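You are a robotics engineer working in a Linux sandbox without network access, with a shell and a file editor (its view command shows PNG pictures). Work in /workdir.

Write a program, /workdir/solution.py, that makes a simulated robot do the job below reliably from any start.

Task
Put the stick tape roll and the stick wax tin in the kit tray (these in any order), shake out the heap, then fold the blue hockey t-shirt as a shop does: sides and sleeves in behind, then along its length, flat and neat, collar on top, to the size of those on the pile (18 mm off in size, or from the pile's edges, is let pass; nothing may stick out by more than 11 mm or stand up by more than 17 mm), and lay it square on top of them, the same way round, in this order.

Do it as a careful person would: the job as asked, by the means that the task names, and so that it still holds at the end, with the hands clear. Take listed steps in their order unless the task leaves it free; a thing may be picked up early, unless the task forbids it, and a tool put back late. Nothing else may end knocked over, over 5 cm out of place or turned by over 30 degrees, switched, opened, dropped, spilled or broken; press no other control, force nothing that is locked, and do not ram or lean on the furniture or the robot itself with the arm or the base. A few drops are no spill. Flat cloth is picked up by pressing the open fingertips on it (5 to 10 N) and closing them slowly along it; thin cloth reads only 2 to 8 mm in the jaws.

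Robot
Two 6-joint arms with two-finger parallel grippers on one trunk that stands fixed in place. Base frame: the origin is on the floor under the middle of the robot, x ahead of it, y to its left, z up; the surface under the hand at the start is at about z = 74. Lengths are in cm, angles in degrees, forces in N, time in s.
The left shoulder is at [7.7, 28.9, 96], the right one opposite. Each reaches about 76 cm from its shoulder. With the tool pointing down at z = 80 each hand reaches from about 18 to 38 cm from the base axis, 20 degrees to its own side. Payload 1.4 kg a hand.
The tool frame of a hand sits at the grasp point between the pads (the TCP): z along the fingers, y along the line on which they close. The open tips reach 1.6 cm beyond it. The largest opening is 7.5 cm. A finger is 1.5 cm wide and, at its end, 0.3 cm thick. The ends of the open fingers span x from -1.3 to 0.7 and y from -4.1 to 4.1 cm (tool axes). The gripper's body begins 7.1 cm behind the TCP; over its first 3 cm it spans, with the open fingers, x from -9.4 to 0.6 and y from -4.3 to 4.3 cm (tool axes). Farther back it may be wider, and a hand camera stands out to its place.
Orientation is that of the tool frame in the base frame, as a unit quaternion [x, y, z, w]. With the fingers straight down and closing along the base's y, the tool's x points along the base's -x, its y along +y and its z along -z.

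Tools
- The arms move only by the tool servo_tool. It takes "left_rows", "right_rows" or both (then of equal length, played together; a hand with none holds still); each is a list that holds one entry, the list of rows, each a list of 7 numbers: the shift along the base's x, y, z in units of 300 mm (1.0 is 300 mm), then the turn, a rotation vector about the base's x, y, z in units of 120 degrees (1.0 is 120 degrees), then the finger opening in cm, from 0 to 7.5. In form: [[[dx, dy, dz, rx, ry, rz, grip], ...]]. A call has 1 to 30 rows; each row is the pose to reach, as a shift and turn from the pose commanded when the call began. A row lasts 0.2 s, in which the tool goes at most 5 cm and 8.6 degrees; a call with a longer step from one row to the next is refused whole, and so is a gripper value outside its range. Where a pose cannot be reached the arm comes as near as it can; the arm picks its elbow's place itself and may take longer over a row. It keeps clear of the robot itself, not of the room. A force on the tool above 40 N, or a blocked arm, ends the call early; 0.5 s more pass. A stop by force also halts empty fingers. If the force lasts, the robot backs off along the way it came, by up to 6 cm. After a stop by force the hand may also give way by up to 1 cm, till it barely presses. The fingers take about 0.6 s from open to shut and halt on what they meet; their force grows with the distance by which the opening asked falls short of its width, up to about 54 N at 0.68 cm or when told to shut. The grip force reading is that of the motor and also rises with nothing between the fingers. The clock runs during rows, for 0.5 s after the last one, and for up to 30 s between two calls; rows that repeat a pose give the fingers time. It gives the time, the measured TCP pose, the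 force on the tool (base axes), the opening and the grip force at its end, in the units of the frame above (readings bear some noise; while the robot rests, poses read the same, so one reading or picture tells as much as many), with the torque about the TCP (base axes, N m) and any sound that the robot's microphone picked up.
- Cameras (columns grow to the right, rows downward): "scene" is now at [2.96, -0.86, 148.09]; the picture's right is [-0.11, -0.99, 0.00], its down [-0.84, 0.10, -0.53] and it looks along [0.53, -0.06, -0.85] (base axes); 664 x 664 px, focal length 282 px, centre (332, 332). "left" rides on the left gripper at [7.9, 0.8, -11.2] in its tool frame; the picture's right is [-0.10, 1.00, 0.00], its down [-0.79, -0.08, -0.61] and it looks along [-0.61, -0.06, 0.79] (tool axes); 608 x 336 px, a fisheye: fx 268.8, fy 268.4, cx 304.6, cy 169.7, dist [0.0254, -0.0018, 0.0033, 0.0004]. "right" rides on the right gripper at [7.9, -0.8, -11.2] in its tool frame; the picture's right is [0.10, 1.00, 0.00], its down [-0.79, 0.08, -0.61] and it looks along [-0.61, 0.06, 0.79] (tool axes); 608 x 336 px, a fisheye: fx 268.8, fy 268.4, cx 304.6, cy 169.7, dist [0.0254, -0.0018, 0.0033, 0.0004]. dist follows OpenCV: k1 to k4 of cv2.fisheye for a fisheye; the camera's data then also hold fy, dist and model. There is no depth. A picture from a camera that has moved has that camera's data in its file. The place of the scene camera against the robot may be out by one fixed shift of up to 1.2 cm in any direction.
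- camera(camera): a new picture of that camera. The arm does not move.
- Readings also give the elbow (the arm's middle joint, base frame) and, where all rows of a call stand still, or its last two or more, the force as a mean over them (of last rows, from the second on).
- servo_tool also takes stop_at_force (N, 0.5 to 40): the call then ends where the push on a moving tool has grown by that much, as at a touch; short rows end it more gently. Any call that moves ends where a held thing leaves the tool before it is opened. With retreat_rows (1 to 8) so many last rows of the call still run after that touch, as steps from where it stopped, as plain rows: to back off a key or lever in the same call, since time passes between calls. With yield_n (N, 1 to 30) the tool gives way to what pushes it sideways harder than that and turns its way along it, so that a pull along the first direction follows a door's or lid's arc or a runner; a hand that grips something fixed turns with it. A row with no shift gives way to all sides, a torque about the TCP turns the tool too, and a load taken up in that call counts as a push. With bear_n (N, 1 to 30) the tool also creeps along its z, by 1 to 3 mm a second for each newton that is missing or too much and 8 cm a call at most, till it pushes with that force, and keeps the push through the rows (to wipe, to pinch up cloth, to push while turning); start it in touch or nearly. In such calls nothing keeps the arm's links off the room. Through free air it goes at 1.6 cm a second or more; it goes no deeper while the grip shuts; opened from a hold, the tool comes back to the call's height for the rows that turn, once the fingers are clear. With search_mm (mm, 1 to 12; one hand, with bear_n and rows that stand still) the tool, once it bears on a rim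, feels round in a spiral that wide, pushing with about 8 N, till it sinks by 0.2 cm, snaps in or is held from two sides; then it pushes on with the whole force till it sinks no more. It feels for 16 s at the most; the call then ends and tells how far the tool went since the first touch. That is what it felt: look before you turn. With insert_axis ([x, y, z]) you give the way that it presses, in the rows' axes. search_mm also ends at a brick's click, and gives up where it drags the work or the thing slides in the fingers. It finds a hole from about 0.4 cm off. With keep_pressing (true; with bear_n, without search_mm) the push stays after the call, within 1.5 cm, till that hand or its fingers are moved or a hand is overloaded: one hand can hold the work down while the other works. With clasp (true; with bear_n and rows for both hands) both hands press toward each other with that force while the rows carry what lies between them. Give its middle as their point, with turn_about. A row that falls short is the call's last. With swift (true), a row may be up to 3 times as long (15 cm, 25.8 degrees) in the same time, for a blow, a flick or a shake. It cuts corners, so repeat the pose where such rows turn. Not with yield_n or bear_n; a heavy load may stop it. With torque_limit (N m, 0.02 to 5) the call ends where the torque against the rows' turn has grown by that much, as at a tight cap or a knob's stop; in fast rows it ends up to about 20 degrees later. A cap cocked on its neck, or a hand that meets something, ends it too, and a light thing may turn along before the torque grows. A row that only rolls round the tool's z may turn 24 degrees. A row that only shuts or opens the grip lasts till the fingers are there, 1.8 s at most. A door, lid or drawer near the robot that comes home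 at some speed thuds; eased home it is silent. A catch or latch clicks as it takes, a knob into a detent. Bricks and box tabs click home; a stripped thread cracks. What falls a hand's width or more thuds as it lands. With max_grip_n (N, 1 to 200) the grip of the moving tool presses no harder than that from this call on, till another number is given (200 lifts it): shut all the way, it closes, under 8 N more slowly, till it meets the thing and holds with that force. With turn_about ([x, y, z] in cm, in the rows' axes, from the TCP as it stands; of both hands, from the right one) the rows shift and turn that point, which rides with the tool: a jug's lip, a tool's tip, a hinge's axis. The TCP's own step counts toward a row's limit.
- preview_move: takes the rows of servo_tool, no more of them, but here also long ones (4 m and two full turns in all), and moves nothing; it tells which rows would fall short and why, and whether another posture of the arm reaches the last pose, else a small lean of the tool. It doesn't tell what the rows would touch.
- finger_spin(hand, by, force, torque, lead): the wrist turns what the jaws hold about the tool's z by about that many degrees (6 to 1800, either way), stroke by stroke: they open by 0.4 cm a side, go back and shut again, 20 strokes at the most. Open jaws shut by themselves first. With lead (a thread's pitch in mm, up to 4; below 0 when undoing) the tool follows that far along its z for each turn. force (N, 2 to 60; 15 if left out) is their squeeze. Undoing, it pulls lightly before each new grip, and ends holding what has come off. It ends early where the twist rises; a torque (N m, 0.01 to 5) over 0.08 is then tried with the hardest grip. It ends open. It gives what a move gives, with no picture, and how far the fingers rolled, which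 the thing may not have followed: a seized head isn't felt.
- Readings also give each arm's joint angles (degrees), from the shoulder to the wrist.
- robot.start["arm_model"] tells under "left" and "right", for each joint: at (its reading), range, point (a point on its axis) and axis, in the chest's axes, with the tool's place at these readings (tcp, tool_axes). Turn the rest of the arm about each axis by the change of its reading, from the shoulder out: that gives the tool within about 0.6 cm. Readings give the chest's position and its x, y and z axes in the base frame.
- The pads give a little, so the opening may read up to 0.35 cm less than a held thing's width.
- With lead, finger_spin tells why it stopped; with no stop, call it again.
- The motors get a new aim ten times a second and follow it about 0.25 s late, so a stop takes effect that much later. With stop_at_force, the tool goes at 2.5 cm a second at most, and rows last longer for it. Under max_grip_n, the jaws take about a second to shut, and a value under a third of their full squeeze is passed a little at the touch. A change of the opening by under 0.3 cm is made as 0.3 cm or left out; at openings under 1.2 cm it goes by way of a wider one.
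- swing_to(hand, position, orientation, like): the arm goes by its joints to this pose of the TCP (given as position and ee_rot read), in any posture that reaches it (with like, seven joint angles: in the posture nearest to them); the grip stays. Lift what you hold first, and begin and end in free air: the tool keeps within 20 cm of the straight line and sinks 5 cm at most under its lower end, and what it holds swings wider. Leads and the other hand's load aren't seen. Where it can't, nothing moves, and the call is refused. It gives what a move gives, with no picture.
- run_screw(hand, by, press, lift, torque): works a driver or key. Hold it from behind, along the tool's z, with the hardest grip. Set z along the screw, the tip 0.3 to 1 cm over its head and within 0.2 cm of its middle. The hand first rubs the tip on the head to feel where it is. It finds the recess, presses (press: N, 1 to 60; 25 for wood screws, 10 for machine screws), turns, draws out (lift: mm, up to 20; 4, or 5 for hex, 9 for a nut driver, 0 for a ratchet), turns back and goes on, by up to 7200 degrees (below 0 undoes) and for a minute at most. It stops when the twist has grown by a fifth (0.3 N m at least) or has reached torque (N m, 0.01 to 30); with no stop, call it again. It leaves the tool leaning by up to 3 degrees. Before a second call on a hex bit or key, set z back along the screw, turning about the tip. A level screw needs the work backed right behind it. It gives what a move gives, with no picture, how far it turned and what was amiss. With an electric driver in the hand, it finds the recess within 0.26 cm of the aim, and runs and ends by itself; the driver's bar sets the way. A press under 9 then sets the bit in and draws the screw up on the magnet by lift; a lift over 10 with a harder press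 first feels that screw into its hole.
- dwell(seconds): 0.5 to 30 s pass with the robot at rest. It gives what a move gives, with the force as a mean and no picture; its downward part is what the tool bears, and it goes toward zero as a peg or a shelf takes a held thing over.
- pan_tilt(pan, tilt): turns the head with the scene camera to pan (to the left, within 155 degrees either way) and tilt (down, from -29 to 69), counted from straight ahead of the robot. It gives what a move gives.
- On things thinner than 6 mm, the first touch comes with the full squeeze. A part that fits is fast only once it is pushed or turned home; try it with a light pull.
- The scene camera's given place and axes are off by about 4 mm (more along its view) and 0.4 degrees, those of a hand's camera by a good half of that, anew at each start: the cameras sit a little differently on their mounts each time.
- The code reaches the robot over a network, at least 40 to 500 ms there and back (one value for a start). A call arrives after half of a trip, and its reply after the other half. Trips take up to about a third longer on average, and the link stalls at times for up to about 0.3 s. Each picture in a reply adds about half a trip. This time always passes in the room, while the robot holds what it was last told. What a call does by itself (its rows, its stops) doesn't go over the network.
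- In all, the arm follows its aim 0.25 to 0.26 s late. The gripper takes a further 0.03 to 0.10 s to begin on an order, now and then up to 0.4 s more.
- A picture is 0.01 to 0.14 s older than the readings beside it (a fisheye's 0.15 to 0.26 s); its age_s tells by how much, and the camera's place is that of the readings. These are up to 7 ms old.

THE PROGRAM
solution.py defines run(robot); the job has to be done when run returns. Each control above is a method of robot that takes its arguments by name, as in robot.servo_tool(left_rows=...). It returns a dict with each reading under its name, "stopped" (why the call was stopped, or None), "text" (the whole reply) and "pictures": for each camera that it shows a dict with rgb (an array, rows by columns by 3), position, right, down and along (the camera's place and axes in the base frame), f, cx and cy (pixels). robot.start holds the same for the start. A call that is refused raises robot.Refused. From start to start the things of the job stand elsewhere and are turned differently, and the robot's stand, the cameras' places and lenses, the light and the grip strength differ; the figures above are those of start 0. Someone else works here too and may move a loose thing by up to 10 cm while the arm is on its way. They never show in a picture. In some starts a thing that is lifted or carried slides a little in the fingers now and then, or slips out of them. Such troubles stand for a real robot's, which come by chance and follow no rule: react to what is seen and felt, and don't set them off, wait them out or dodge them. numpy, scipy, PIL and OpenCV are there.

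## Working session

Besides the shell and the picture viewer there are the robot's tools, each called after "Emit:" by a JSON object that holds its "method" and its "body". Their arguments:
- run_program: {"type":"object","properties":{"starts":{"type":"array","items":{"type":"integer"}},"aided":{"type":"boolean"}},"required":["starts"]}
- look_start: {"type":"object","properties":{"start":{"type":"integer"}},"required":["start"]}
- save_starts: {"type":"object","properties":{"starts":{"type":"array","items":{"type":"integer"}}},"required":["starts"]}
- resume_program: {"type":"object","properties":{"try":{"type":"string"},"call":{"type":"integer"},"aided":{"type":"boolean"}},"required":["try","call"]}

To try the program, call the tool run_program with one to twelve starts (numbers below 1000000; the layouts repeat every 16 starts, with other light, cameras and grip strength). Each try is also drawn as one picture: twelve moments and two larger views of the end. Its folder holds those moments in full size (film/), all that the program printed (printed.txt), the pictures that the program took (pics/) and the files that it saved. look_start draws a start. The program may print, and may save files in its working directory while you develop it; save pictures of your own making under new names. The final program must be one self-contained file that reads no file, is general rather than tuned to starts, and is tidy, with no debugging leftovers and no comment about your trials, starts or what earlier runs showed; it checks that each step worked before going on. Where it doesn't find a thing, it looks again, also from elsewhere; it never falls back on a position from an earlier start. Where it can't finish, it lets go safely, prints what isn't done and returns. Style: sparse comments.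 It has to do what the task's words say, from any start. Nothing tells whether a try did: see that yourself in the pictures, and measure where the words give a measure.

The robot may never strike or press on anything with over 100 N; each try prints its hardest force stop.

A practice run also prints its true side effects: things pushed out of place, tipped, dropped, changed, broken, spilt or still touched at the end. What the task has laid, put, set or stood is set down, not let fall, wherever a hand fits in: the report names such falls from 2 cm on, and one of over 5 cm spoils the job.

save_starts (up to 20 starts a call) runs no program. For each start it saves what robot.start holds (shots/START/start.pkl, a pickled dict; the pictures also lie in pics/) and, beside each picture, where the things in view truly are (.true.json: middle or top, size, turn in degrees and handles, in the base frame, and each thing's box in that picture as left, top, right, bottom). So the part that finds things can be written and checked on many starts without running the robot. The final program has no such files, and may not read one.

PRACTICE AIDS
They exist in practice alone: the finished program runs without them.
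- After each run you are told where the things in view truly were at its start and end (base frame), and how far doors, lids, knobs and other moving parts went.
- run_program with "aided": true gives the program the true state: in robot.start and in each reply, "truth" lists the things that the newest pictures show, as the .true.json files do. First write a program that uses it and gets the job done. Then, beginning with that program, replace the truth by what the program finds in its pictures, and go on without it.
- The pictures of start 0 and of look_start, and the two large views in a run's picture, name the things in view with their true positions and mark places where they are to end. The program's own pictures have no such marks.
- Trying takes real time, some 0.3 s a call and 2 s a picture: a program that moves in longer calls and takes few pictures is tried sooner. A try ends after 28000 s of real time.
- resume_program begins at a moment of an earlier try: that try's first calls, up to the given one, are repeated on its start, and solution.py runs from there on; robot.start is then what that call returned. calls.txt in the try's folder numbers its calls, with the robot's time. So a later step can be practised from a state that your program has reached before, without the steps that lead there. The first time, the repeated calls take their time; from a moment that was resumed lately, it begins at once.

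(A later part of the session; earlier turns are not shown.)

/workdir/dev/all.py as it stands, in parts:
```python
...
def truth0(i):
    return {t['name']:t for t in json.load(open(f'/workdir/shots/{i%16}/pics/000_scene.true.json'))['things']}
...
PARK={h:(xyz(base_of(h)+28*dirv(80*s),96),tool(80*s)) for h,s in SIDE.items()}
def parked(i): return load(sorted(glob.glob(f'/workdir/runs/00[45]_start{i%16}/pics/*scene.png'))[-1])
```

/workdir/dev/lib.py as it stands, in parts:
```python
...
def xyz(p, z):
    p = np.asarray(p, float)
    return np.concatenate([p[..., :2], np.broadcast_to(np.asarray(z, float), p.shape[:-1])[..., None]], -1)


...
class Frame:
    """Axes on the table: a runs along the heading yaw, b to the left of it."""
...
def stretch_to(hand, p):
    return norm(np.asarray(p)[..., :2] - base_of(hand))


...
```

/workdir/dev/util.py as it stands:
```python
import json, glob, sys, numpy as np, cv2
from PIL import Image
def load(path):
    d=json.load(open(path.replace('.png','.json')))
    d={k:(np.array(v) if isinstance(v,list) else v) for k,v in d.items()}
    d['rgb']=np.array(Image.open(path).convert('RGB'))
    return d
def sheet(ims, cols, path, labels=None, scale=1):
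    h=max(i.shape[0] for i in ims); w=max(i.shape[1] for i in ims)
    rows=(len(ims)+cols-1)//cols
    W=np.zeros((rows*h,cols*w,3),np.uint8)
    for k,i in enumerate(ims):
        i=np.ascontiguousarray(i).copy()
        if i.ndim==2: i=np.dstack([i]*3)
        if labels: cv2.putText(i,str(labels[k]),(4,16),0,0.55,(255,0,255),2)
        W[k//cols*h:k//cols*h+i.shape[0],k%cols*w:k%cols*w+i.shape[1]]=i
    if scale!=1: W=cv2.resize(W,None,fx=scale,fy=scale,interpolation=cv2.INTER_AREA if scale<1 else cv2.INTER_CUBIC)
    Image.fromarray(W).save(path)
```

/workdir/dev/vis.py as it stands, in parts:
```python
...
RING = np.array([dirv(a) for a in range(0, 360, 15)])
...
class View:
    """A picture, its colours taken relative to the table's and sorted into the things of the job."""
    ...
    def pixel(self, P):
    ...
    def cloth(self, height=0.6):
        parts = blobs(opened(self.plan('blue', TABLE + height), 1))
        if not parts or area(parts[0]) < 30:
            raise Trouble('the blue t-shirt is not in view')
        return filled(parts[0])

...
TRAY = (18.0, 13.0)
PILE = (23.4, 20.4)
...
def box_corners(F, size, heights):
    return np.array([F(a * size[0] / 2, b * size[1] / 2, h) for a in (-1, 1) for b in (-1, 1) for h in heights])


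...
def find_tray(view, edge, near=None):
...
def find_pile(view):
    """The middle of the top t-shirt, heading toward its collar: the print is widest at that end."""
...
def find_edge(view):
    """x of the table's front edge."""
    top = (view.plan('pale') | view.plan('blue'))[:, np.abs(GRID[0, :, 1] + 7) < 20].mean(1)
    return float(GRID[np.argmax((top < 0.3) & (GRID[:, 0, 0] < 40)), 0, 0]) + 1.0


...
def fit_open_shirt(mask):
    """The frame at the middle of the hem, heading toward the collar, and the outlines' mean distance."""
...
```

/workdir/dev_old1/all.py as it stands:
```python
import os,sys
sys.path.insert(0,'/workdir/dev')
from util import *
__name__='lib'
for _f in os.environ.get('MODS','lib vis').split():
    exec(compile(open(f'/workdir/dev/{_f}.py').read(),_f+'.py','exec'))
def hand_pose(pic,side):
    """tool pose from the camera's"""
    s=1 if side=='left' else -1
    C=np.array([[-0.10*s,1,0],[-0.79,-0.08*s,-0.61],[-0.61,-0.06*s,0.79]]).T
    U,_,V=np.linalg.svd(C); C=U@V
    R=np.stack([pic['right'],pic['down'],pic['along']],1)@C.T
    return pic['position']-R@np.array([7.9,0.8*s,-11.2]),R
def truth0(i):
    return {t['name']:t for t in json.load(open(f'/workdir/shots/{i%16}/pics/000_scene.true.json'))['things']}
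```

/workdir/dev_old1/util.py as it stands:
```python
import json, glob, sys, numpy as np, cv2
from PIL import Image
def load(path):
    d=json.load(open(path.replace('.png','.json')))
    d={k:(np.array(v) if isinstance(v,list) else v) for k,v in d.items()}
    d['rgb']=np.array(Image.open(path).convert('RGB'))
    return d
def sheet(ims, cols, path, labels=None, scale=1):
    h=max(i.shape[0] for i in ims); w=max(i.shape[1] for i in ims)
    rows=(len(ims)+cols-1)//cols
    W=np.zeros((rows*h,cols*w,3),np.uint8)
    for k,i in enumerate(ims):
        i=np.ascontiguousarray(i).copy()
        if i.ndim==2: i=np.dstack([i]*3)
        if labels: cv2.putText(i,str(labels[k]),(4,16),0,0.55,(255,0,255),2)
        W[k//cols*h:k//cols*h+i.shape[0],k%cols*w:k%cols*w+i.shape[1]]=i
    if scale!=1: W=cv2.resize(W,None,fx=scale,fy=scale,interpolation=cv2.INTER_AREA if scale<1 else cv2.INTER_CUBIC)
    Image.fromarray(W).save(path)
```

View /workdir/v/a.png

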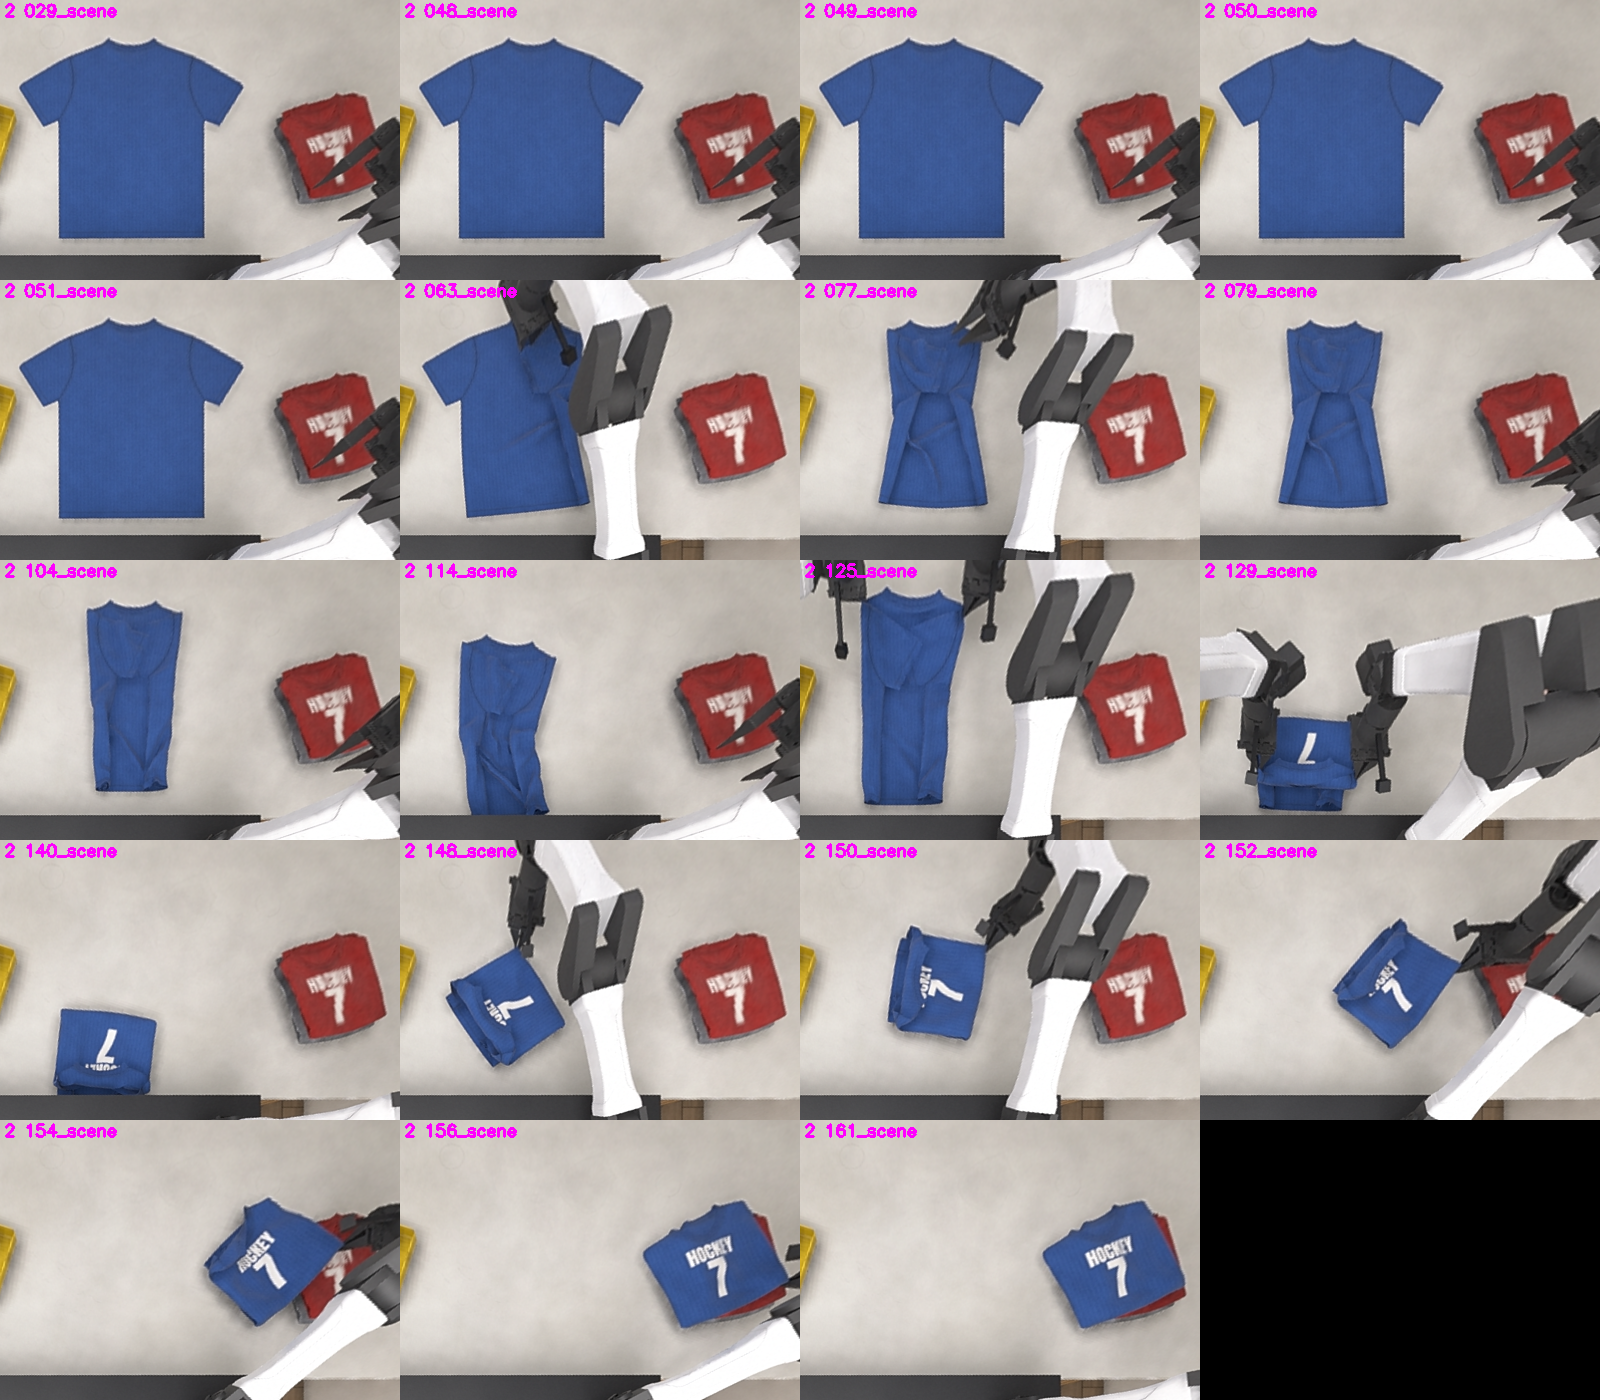

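```bash
cd /workdir; PICK="range(-13,0)" FLOW=1 ONLY=scene RES=0.25 BOX="(12,82,-85,15)" python3 dev/show.py 4 runs/011_start12; cp v/a.png v/b.png;  PICK="range(-6,0)" FLOW=1 ONLY=scene RES=0.25 BOX="(12,82,-65,25)" python3 dev/show.py 4 runs/011_start1 runs/011_start11; cp v/a.png v/c.png; RES=0.2 BOX="(12,82,-85,15)" python3 dev/show.py 3 runs/011_start2/pics/{062_right,076_right,090_right,101_right,116_left,117_right,127_left,128_right,132_left,133_right,135_left,136_right,142_right,158_right,163_right}.png
```

```text
(no output)
```

View /workdir/v/a.png

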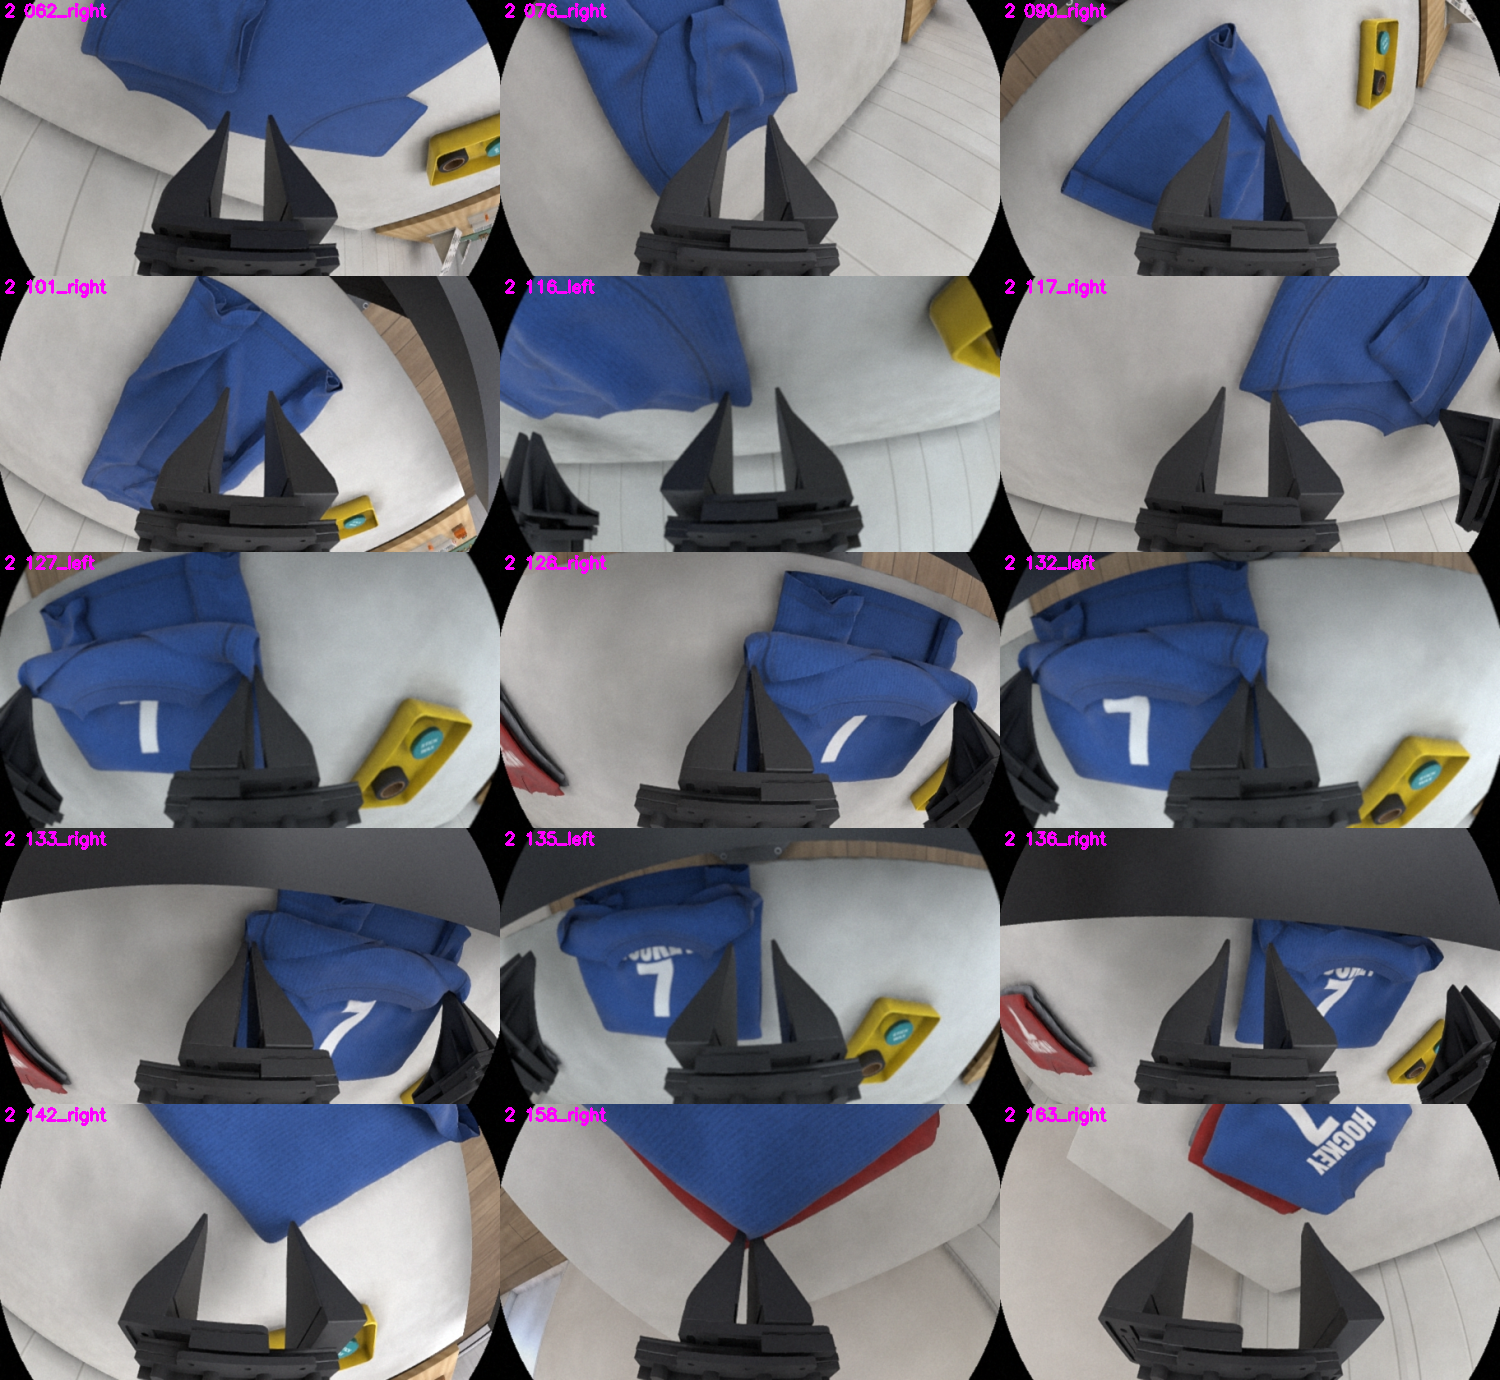

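View /workdir/v/b.png

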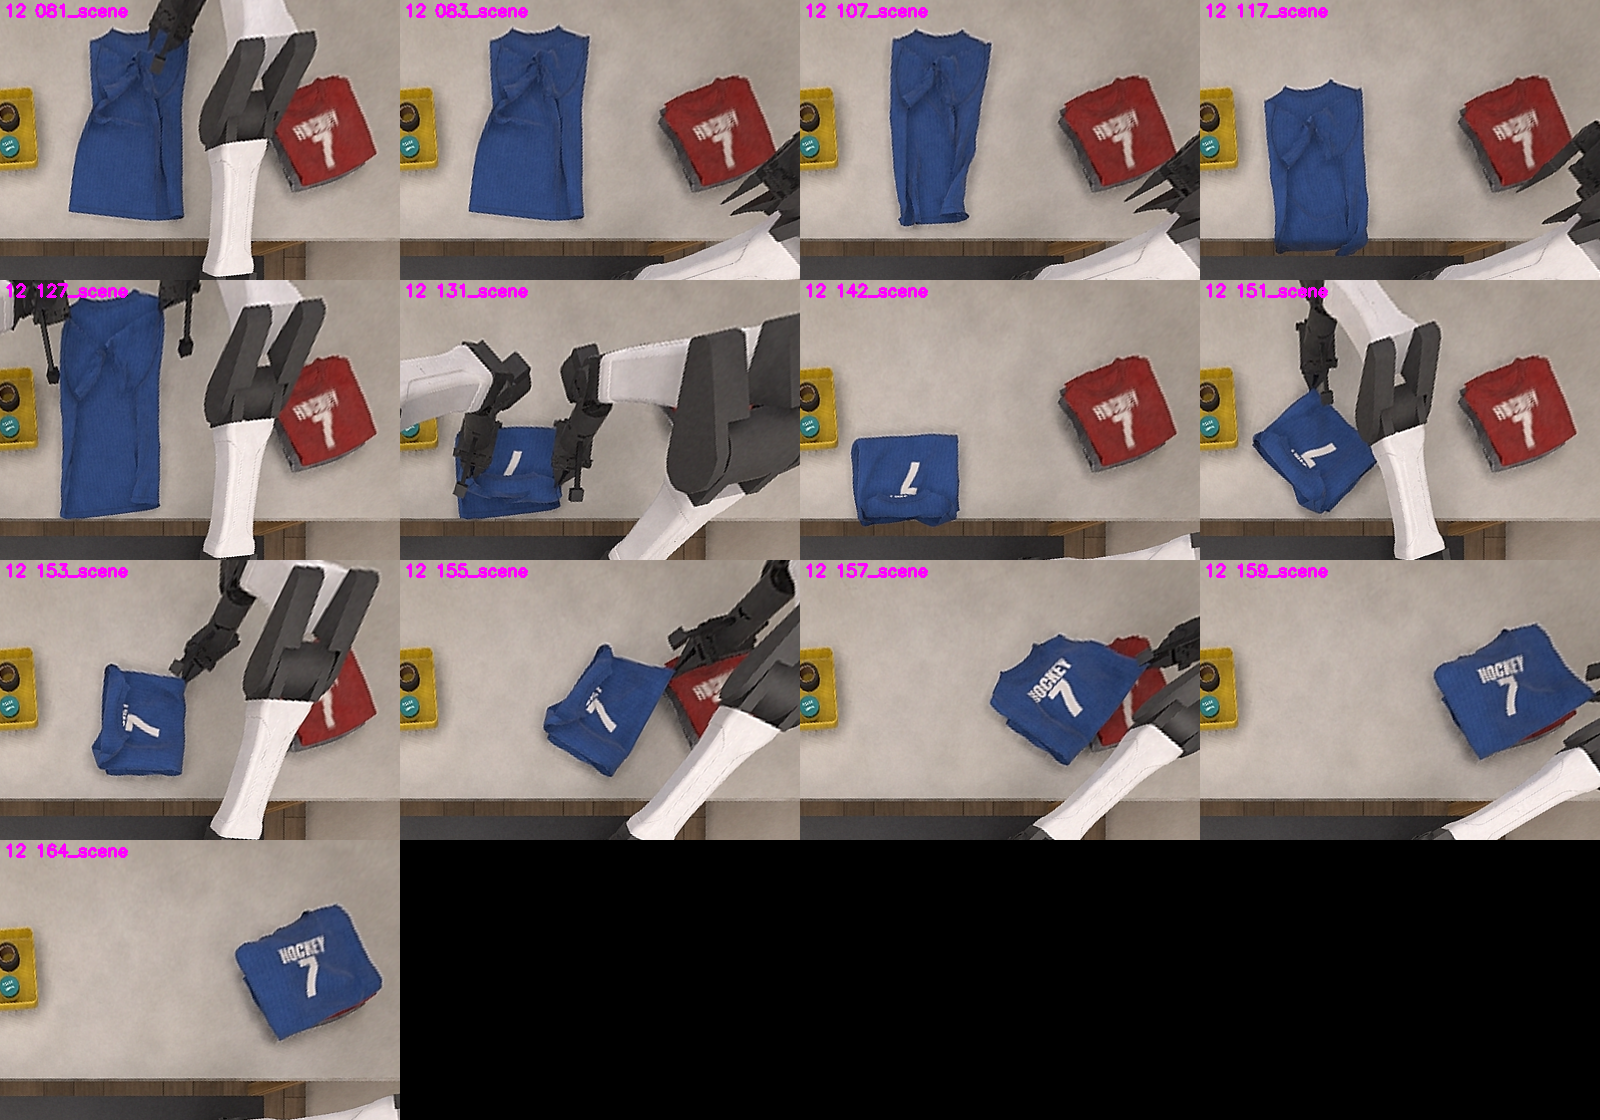

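View /workdir/v/c.png

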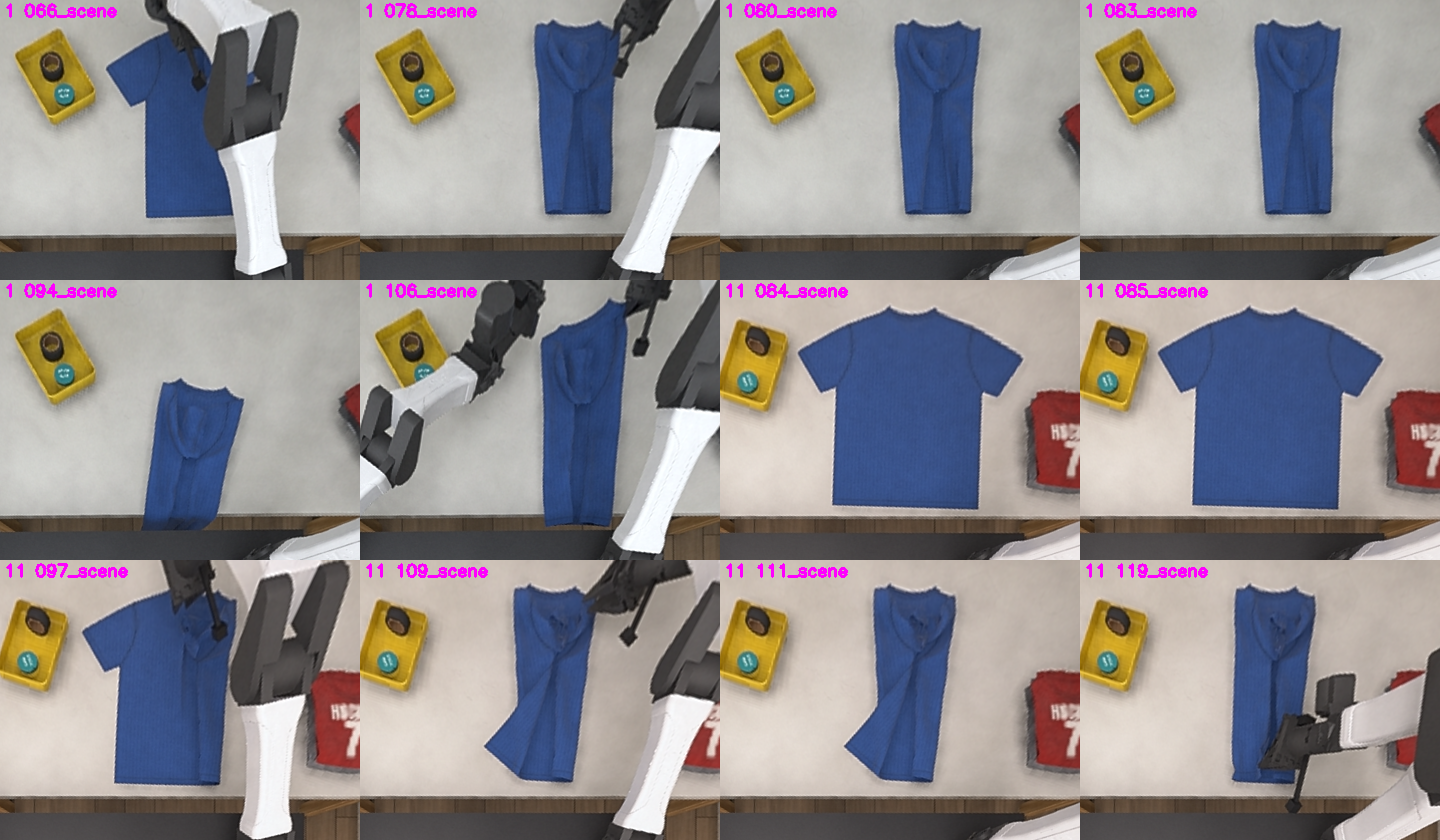

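```bash
cd /workdir; ls runs/011_start11/pics runs/011_start1/pics | grep left.png | tr '\n' ' '; cat > /tmp/t1.py <<'E'
import os; os.environ['MODS']='lib vis things dbg'
exec(open('/workdir/dev/all.py').read())
from util import *
ims=[];labs=[]
for s,idx in ((11,(1,2,3)),(1,(1,2,3)),(2,(1,2,3))):
    fs=sorted(glob.glob(f'/workdir/runs/011_start{s}/pics/*left.png'))
    for i in idx:
        p=load(fs[i]); im=p['rgb'].copy(); V=View(p)
        T=truth0(s)
        t=T['kit tray'] if 'kit tray' in T else T['tray']
        c=t.get('middle',t.get('top')); F=Frame(c,t['turn_deg']+90 if 'turn_deg' in t else 0)
        for u in V.pixel(box_corners(F,TRAY,(0,3.5))): cv2.circle(im,tuple(int(x) for x in u),3,(255,0,0),-1)
        r=T['stick tape roll']['middle']
        for u in V.pixel(xyz(np.array(r[:2])+RING*2.85,76.5)): cv2.circle(im,tuple(int(x) for x in u),1,(0,255,0),-1)
        ims.append(im); labs.append(f'{s} '+fs[i][-12:])
sheet(ims,3,'/workdir/v/a.png',labs,0.8)
print(T['kit tray'] if 'kit tray' in T else T['tray'])
for i in (1,2,3,4,7,9,11,12,15):
    v=View(parked(i),arms=PARK); E=find_edge(v); F,m=fit_open_shirt(v.cloth(0.4)); T=find_tray(v,E); P=find_pile(v)
    tc=box_corners(T,TRAY,(0,))[:,:2]; pc=box_corners(P,PILE,(0,))[:,:2]
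    print(i,'E',E,'hem',F.o,round(F.yaw,1),'Lcuff reach %.1f'%stretch_to('right',F(32.6,23.2)),'tray right corners',tc[np.argsort(tc[:,1])[:2]].ravel(),'pile left',pc[np.argsort(-pc[:,1])[:2]].ravel())
E
python3 /tmp/t1.py
```

```text
000_left.png 010_left.png 014_left.png 021_left.png 034_left.png 037_left.png 044_left.png 096_left.png 000_left.png 010_left.png 014_left.png 020_left.png 034_left.png 037_left.png 052_left.png 055_left.png 070_left.png 076_left.png Traceback (most recent call last):
  File "/tmp/t1.py", line 13, in <module>
    r=T['stick tape roll']['middle']
      ~~~~~~~~~~~~~~~~~~~~^^^^^^^^^^
KeyError: 'middle'
```

View /workdir/v/a.png

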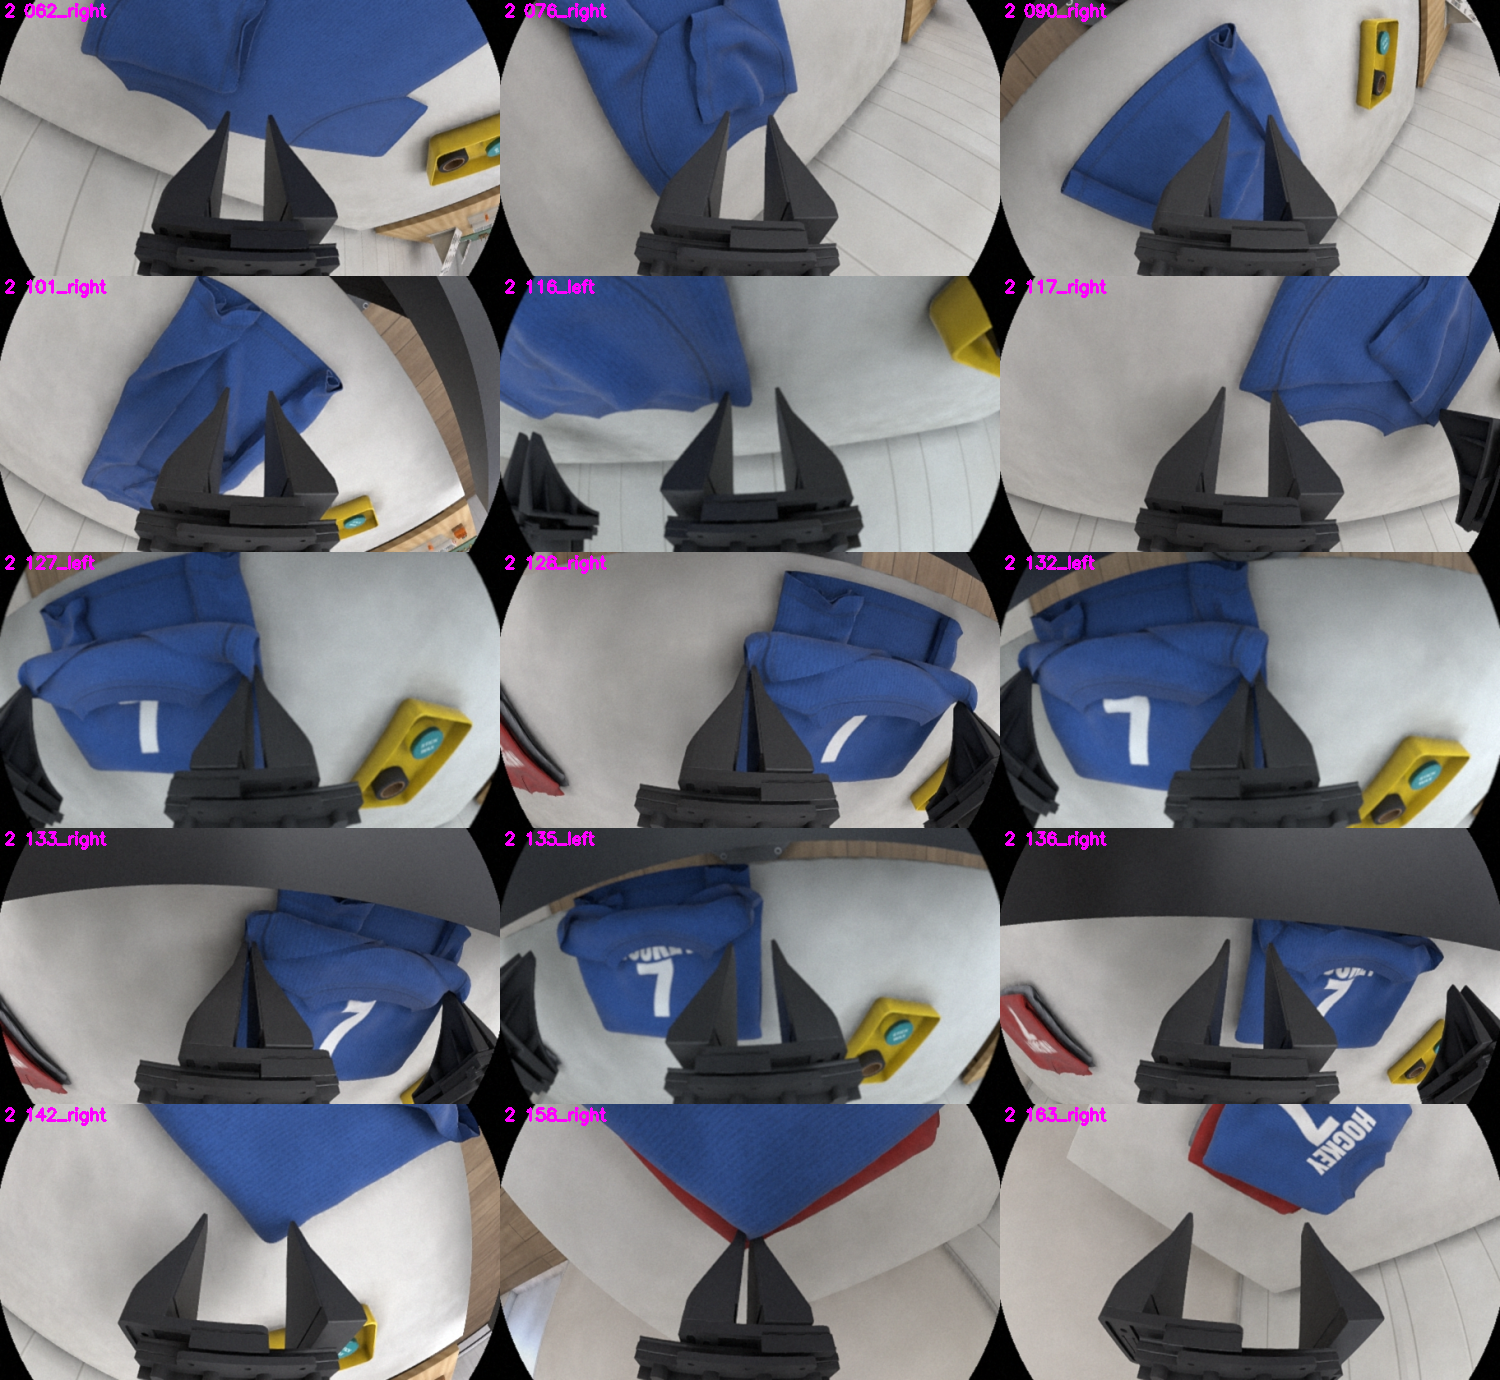

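```bash
cd /workdir; python3 - <<'E'
import json
for t in json.load(open('/workdir/shots/11/pics/000_scene.true.json'))['things']: print({k:v for k,v in t.items() if k!='own_corners'})
E
```

```text
{'name': 'stick tape roll', 'centre': [37.1, 20.5, 75.2], 'size': [5.7, 5.7, 2.5], 'yaw': 50.0, 'tilt': 0, 'foot_top_z': [74.0, 76.5], 'box': [202, 342, 224, 362]}
{'name': 'tray', 'top': [56.3, 17.5, 74.4], 'size': [12.4, 17.4], 'yaw': -108.0}
{'name': 'stick wax tin', 'centre': [30.3, 7.7, 75.2], 'size': [5.0, 5.0, 2.5], 'yaw': 60.0, 'tilt': 0, 'foot_top_z': [74.0, 76.5], 'box': [252, 347, 270, 365]}
{'name': 'blue hockey t-shirt', 'centre': [51.1, -21.8, 74.2], 'corners': [[62.9, -49.7, 74.3], [64.6, 5.2, 74.3], [25.7, -2.8, 74.3], [24.6, -39.3, 74.2]], 'top_z': 74.7, 'lies_open': 1.0, 'neck': [73.5, -22.5, 74.2], 'box': [239, 218, 410, 357]}
```

```bash
cd /workdir; cat > /tmp/t1.py <<'E'
import os; os.environ['MODS']='lib vis things dbg'
exec(open('/workdir/dev/all.py').read())
from util import *
ims=[];labs=[]
for s,idx in ((11,(1,2,3)),(1,(1,2,3)),(2,(1,2,3))):
    fs=sorted(glob.glob(f'/workdir/runs/011_start{s}/pics/*left.png'))
    for i in idx:
        p=load(fs[i]); im=p['rgb'].copy(); V=View(p)
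        T=truth0(s); t=T['tray']; F=Frame(t['top'],t['yaw']+90)
        for u in V.pixel(box_corners(F,TRAY,(0,3.5))): cv2.circle(im,tuple(int(x) for x in u),3,(255,0,0),-1)
        r=T['stick tape roll']['centre']
        for u in V.pixel(xyz(np.array(r[:2])+RING*2.85,76.5)): cv2.circle(im,tuple(int(x) for x in u),1,(0,255,0),-1)
        ims.append(im); labs.append(f'{s} '+fs[i][-12:])
sheet(ims,3,'/workdir/v/a.png',labs,0.75)
for i in (1,2,3,4,7,9,11,12,15):
    v=View(parked(i),arms=PARK); E=find_edge(v); F,m=fit_open_shirt(v.cloth(0.4)); T=find_tray(v,E); P=find_pile(v)
    tc=box_corners(T,TRAY,(0,))[:,:2]; pc=box_corners(P,PILE,(0,))[:,:2]
    print(i,'E',E,'hem',F.o,round(F.yaw,1),'Lcuff reach %.1f'%stretch_to('right',F(32.6,23.2)),'tray right corners',tc[np.argsort(tc[:,1])[:2]].ravel(),'pile left',pc[np.argsort(-pc[:,1])[:2]].ravel())
E
python3 /tmp/t1.py
```

```text
1 E 24.0 hem [ 27.1 -28.6] 0.0 Lcuff reach 59.1 tray right corners [56.7  1.3 72.5  9.9] pile left [ 52.2 -57.9  31.2 -68.2]
2 E 19.25 hem [ 22.6 -17.7] 0.0 Lcuff reach 60.7 tray right corners [52.7 10.5 35.6 16.3] pile left [ 51.7 -52.2  29.3 -58.9]
3 E 23.75 hem [ 28.5 -22.8] -1.2 Lcuff reach 63.0 tray right corners [55.9  5.1 71.3 14.5] pile left [ 60.4 -57.3  37.  -58.3]
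4 E 23.5 hem [ 25.9 -17.1] -2.0 Lcuff reach 63.7 tray right corners [61.1  9.6 43.6 13.8] pile left [ 50.8 -48.7  28.3 -55. ]
7 E 24.5 hem [ 26.8 -11.5] -2.2 Lcuff reach 67.7 tray right corners [62.7 16.4 47.1 25.4] pile left [ 51.2 -47.4  73.1 -55.5]
9 E 23.5 hem [ 25.9 -15.1] -3.8 Lcuff reach 64.9 tray right corners [65.8 16.9 49.1 23.6] pile left [ 41.5 -52.9  64.8 -54.3]
11 E 23.5 hem [ 25.3 -21.3] -1.5 Lcuff reach 61.0 tray right corners [63.2  8.5 46.  13.8] pile left [ 28.9 -50.3  52.3 -51.5]
12 E 23.0 hem [ 25.9 -16.7] -2.0 Lcuff reach 63.9 tray right corners [40.2  5.2 58.1  6.6] pile left [ 54.3 -48.6  32.7 -57.5]
15 E 19.0 hem [ 18.9 -32. ] -2.2 Lcuff reach 50.5 tray right corners [35.8  3.6 53.7  5.1] pile left [ 46.1 -68.3  23.1 -72.7]
```

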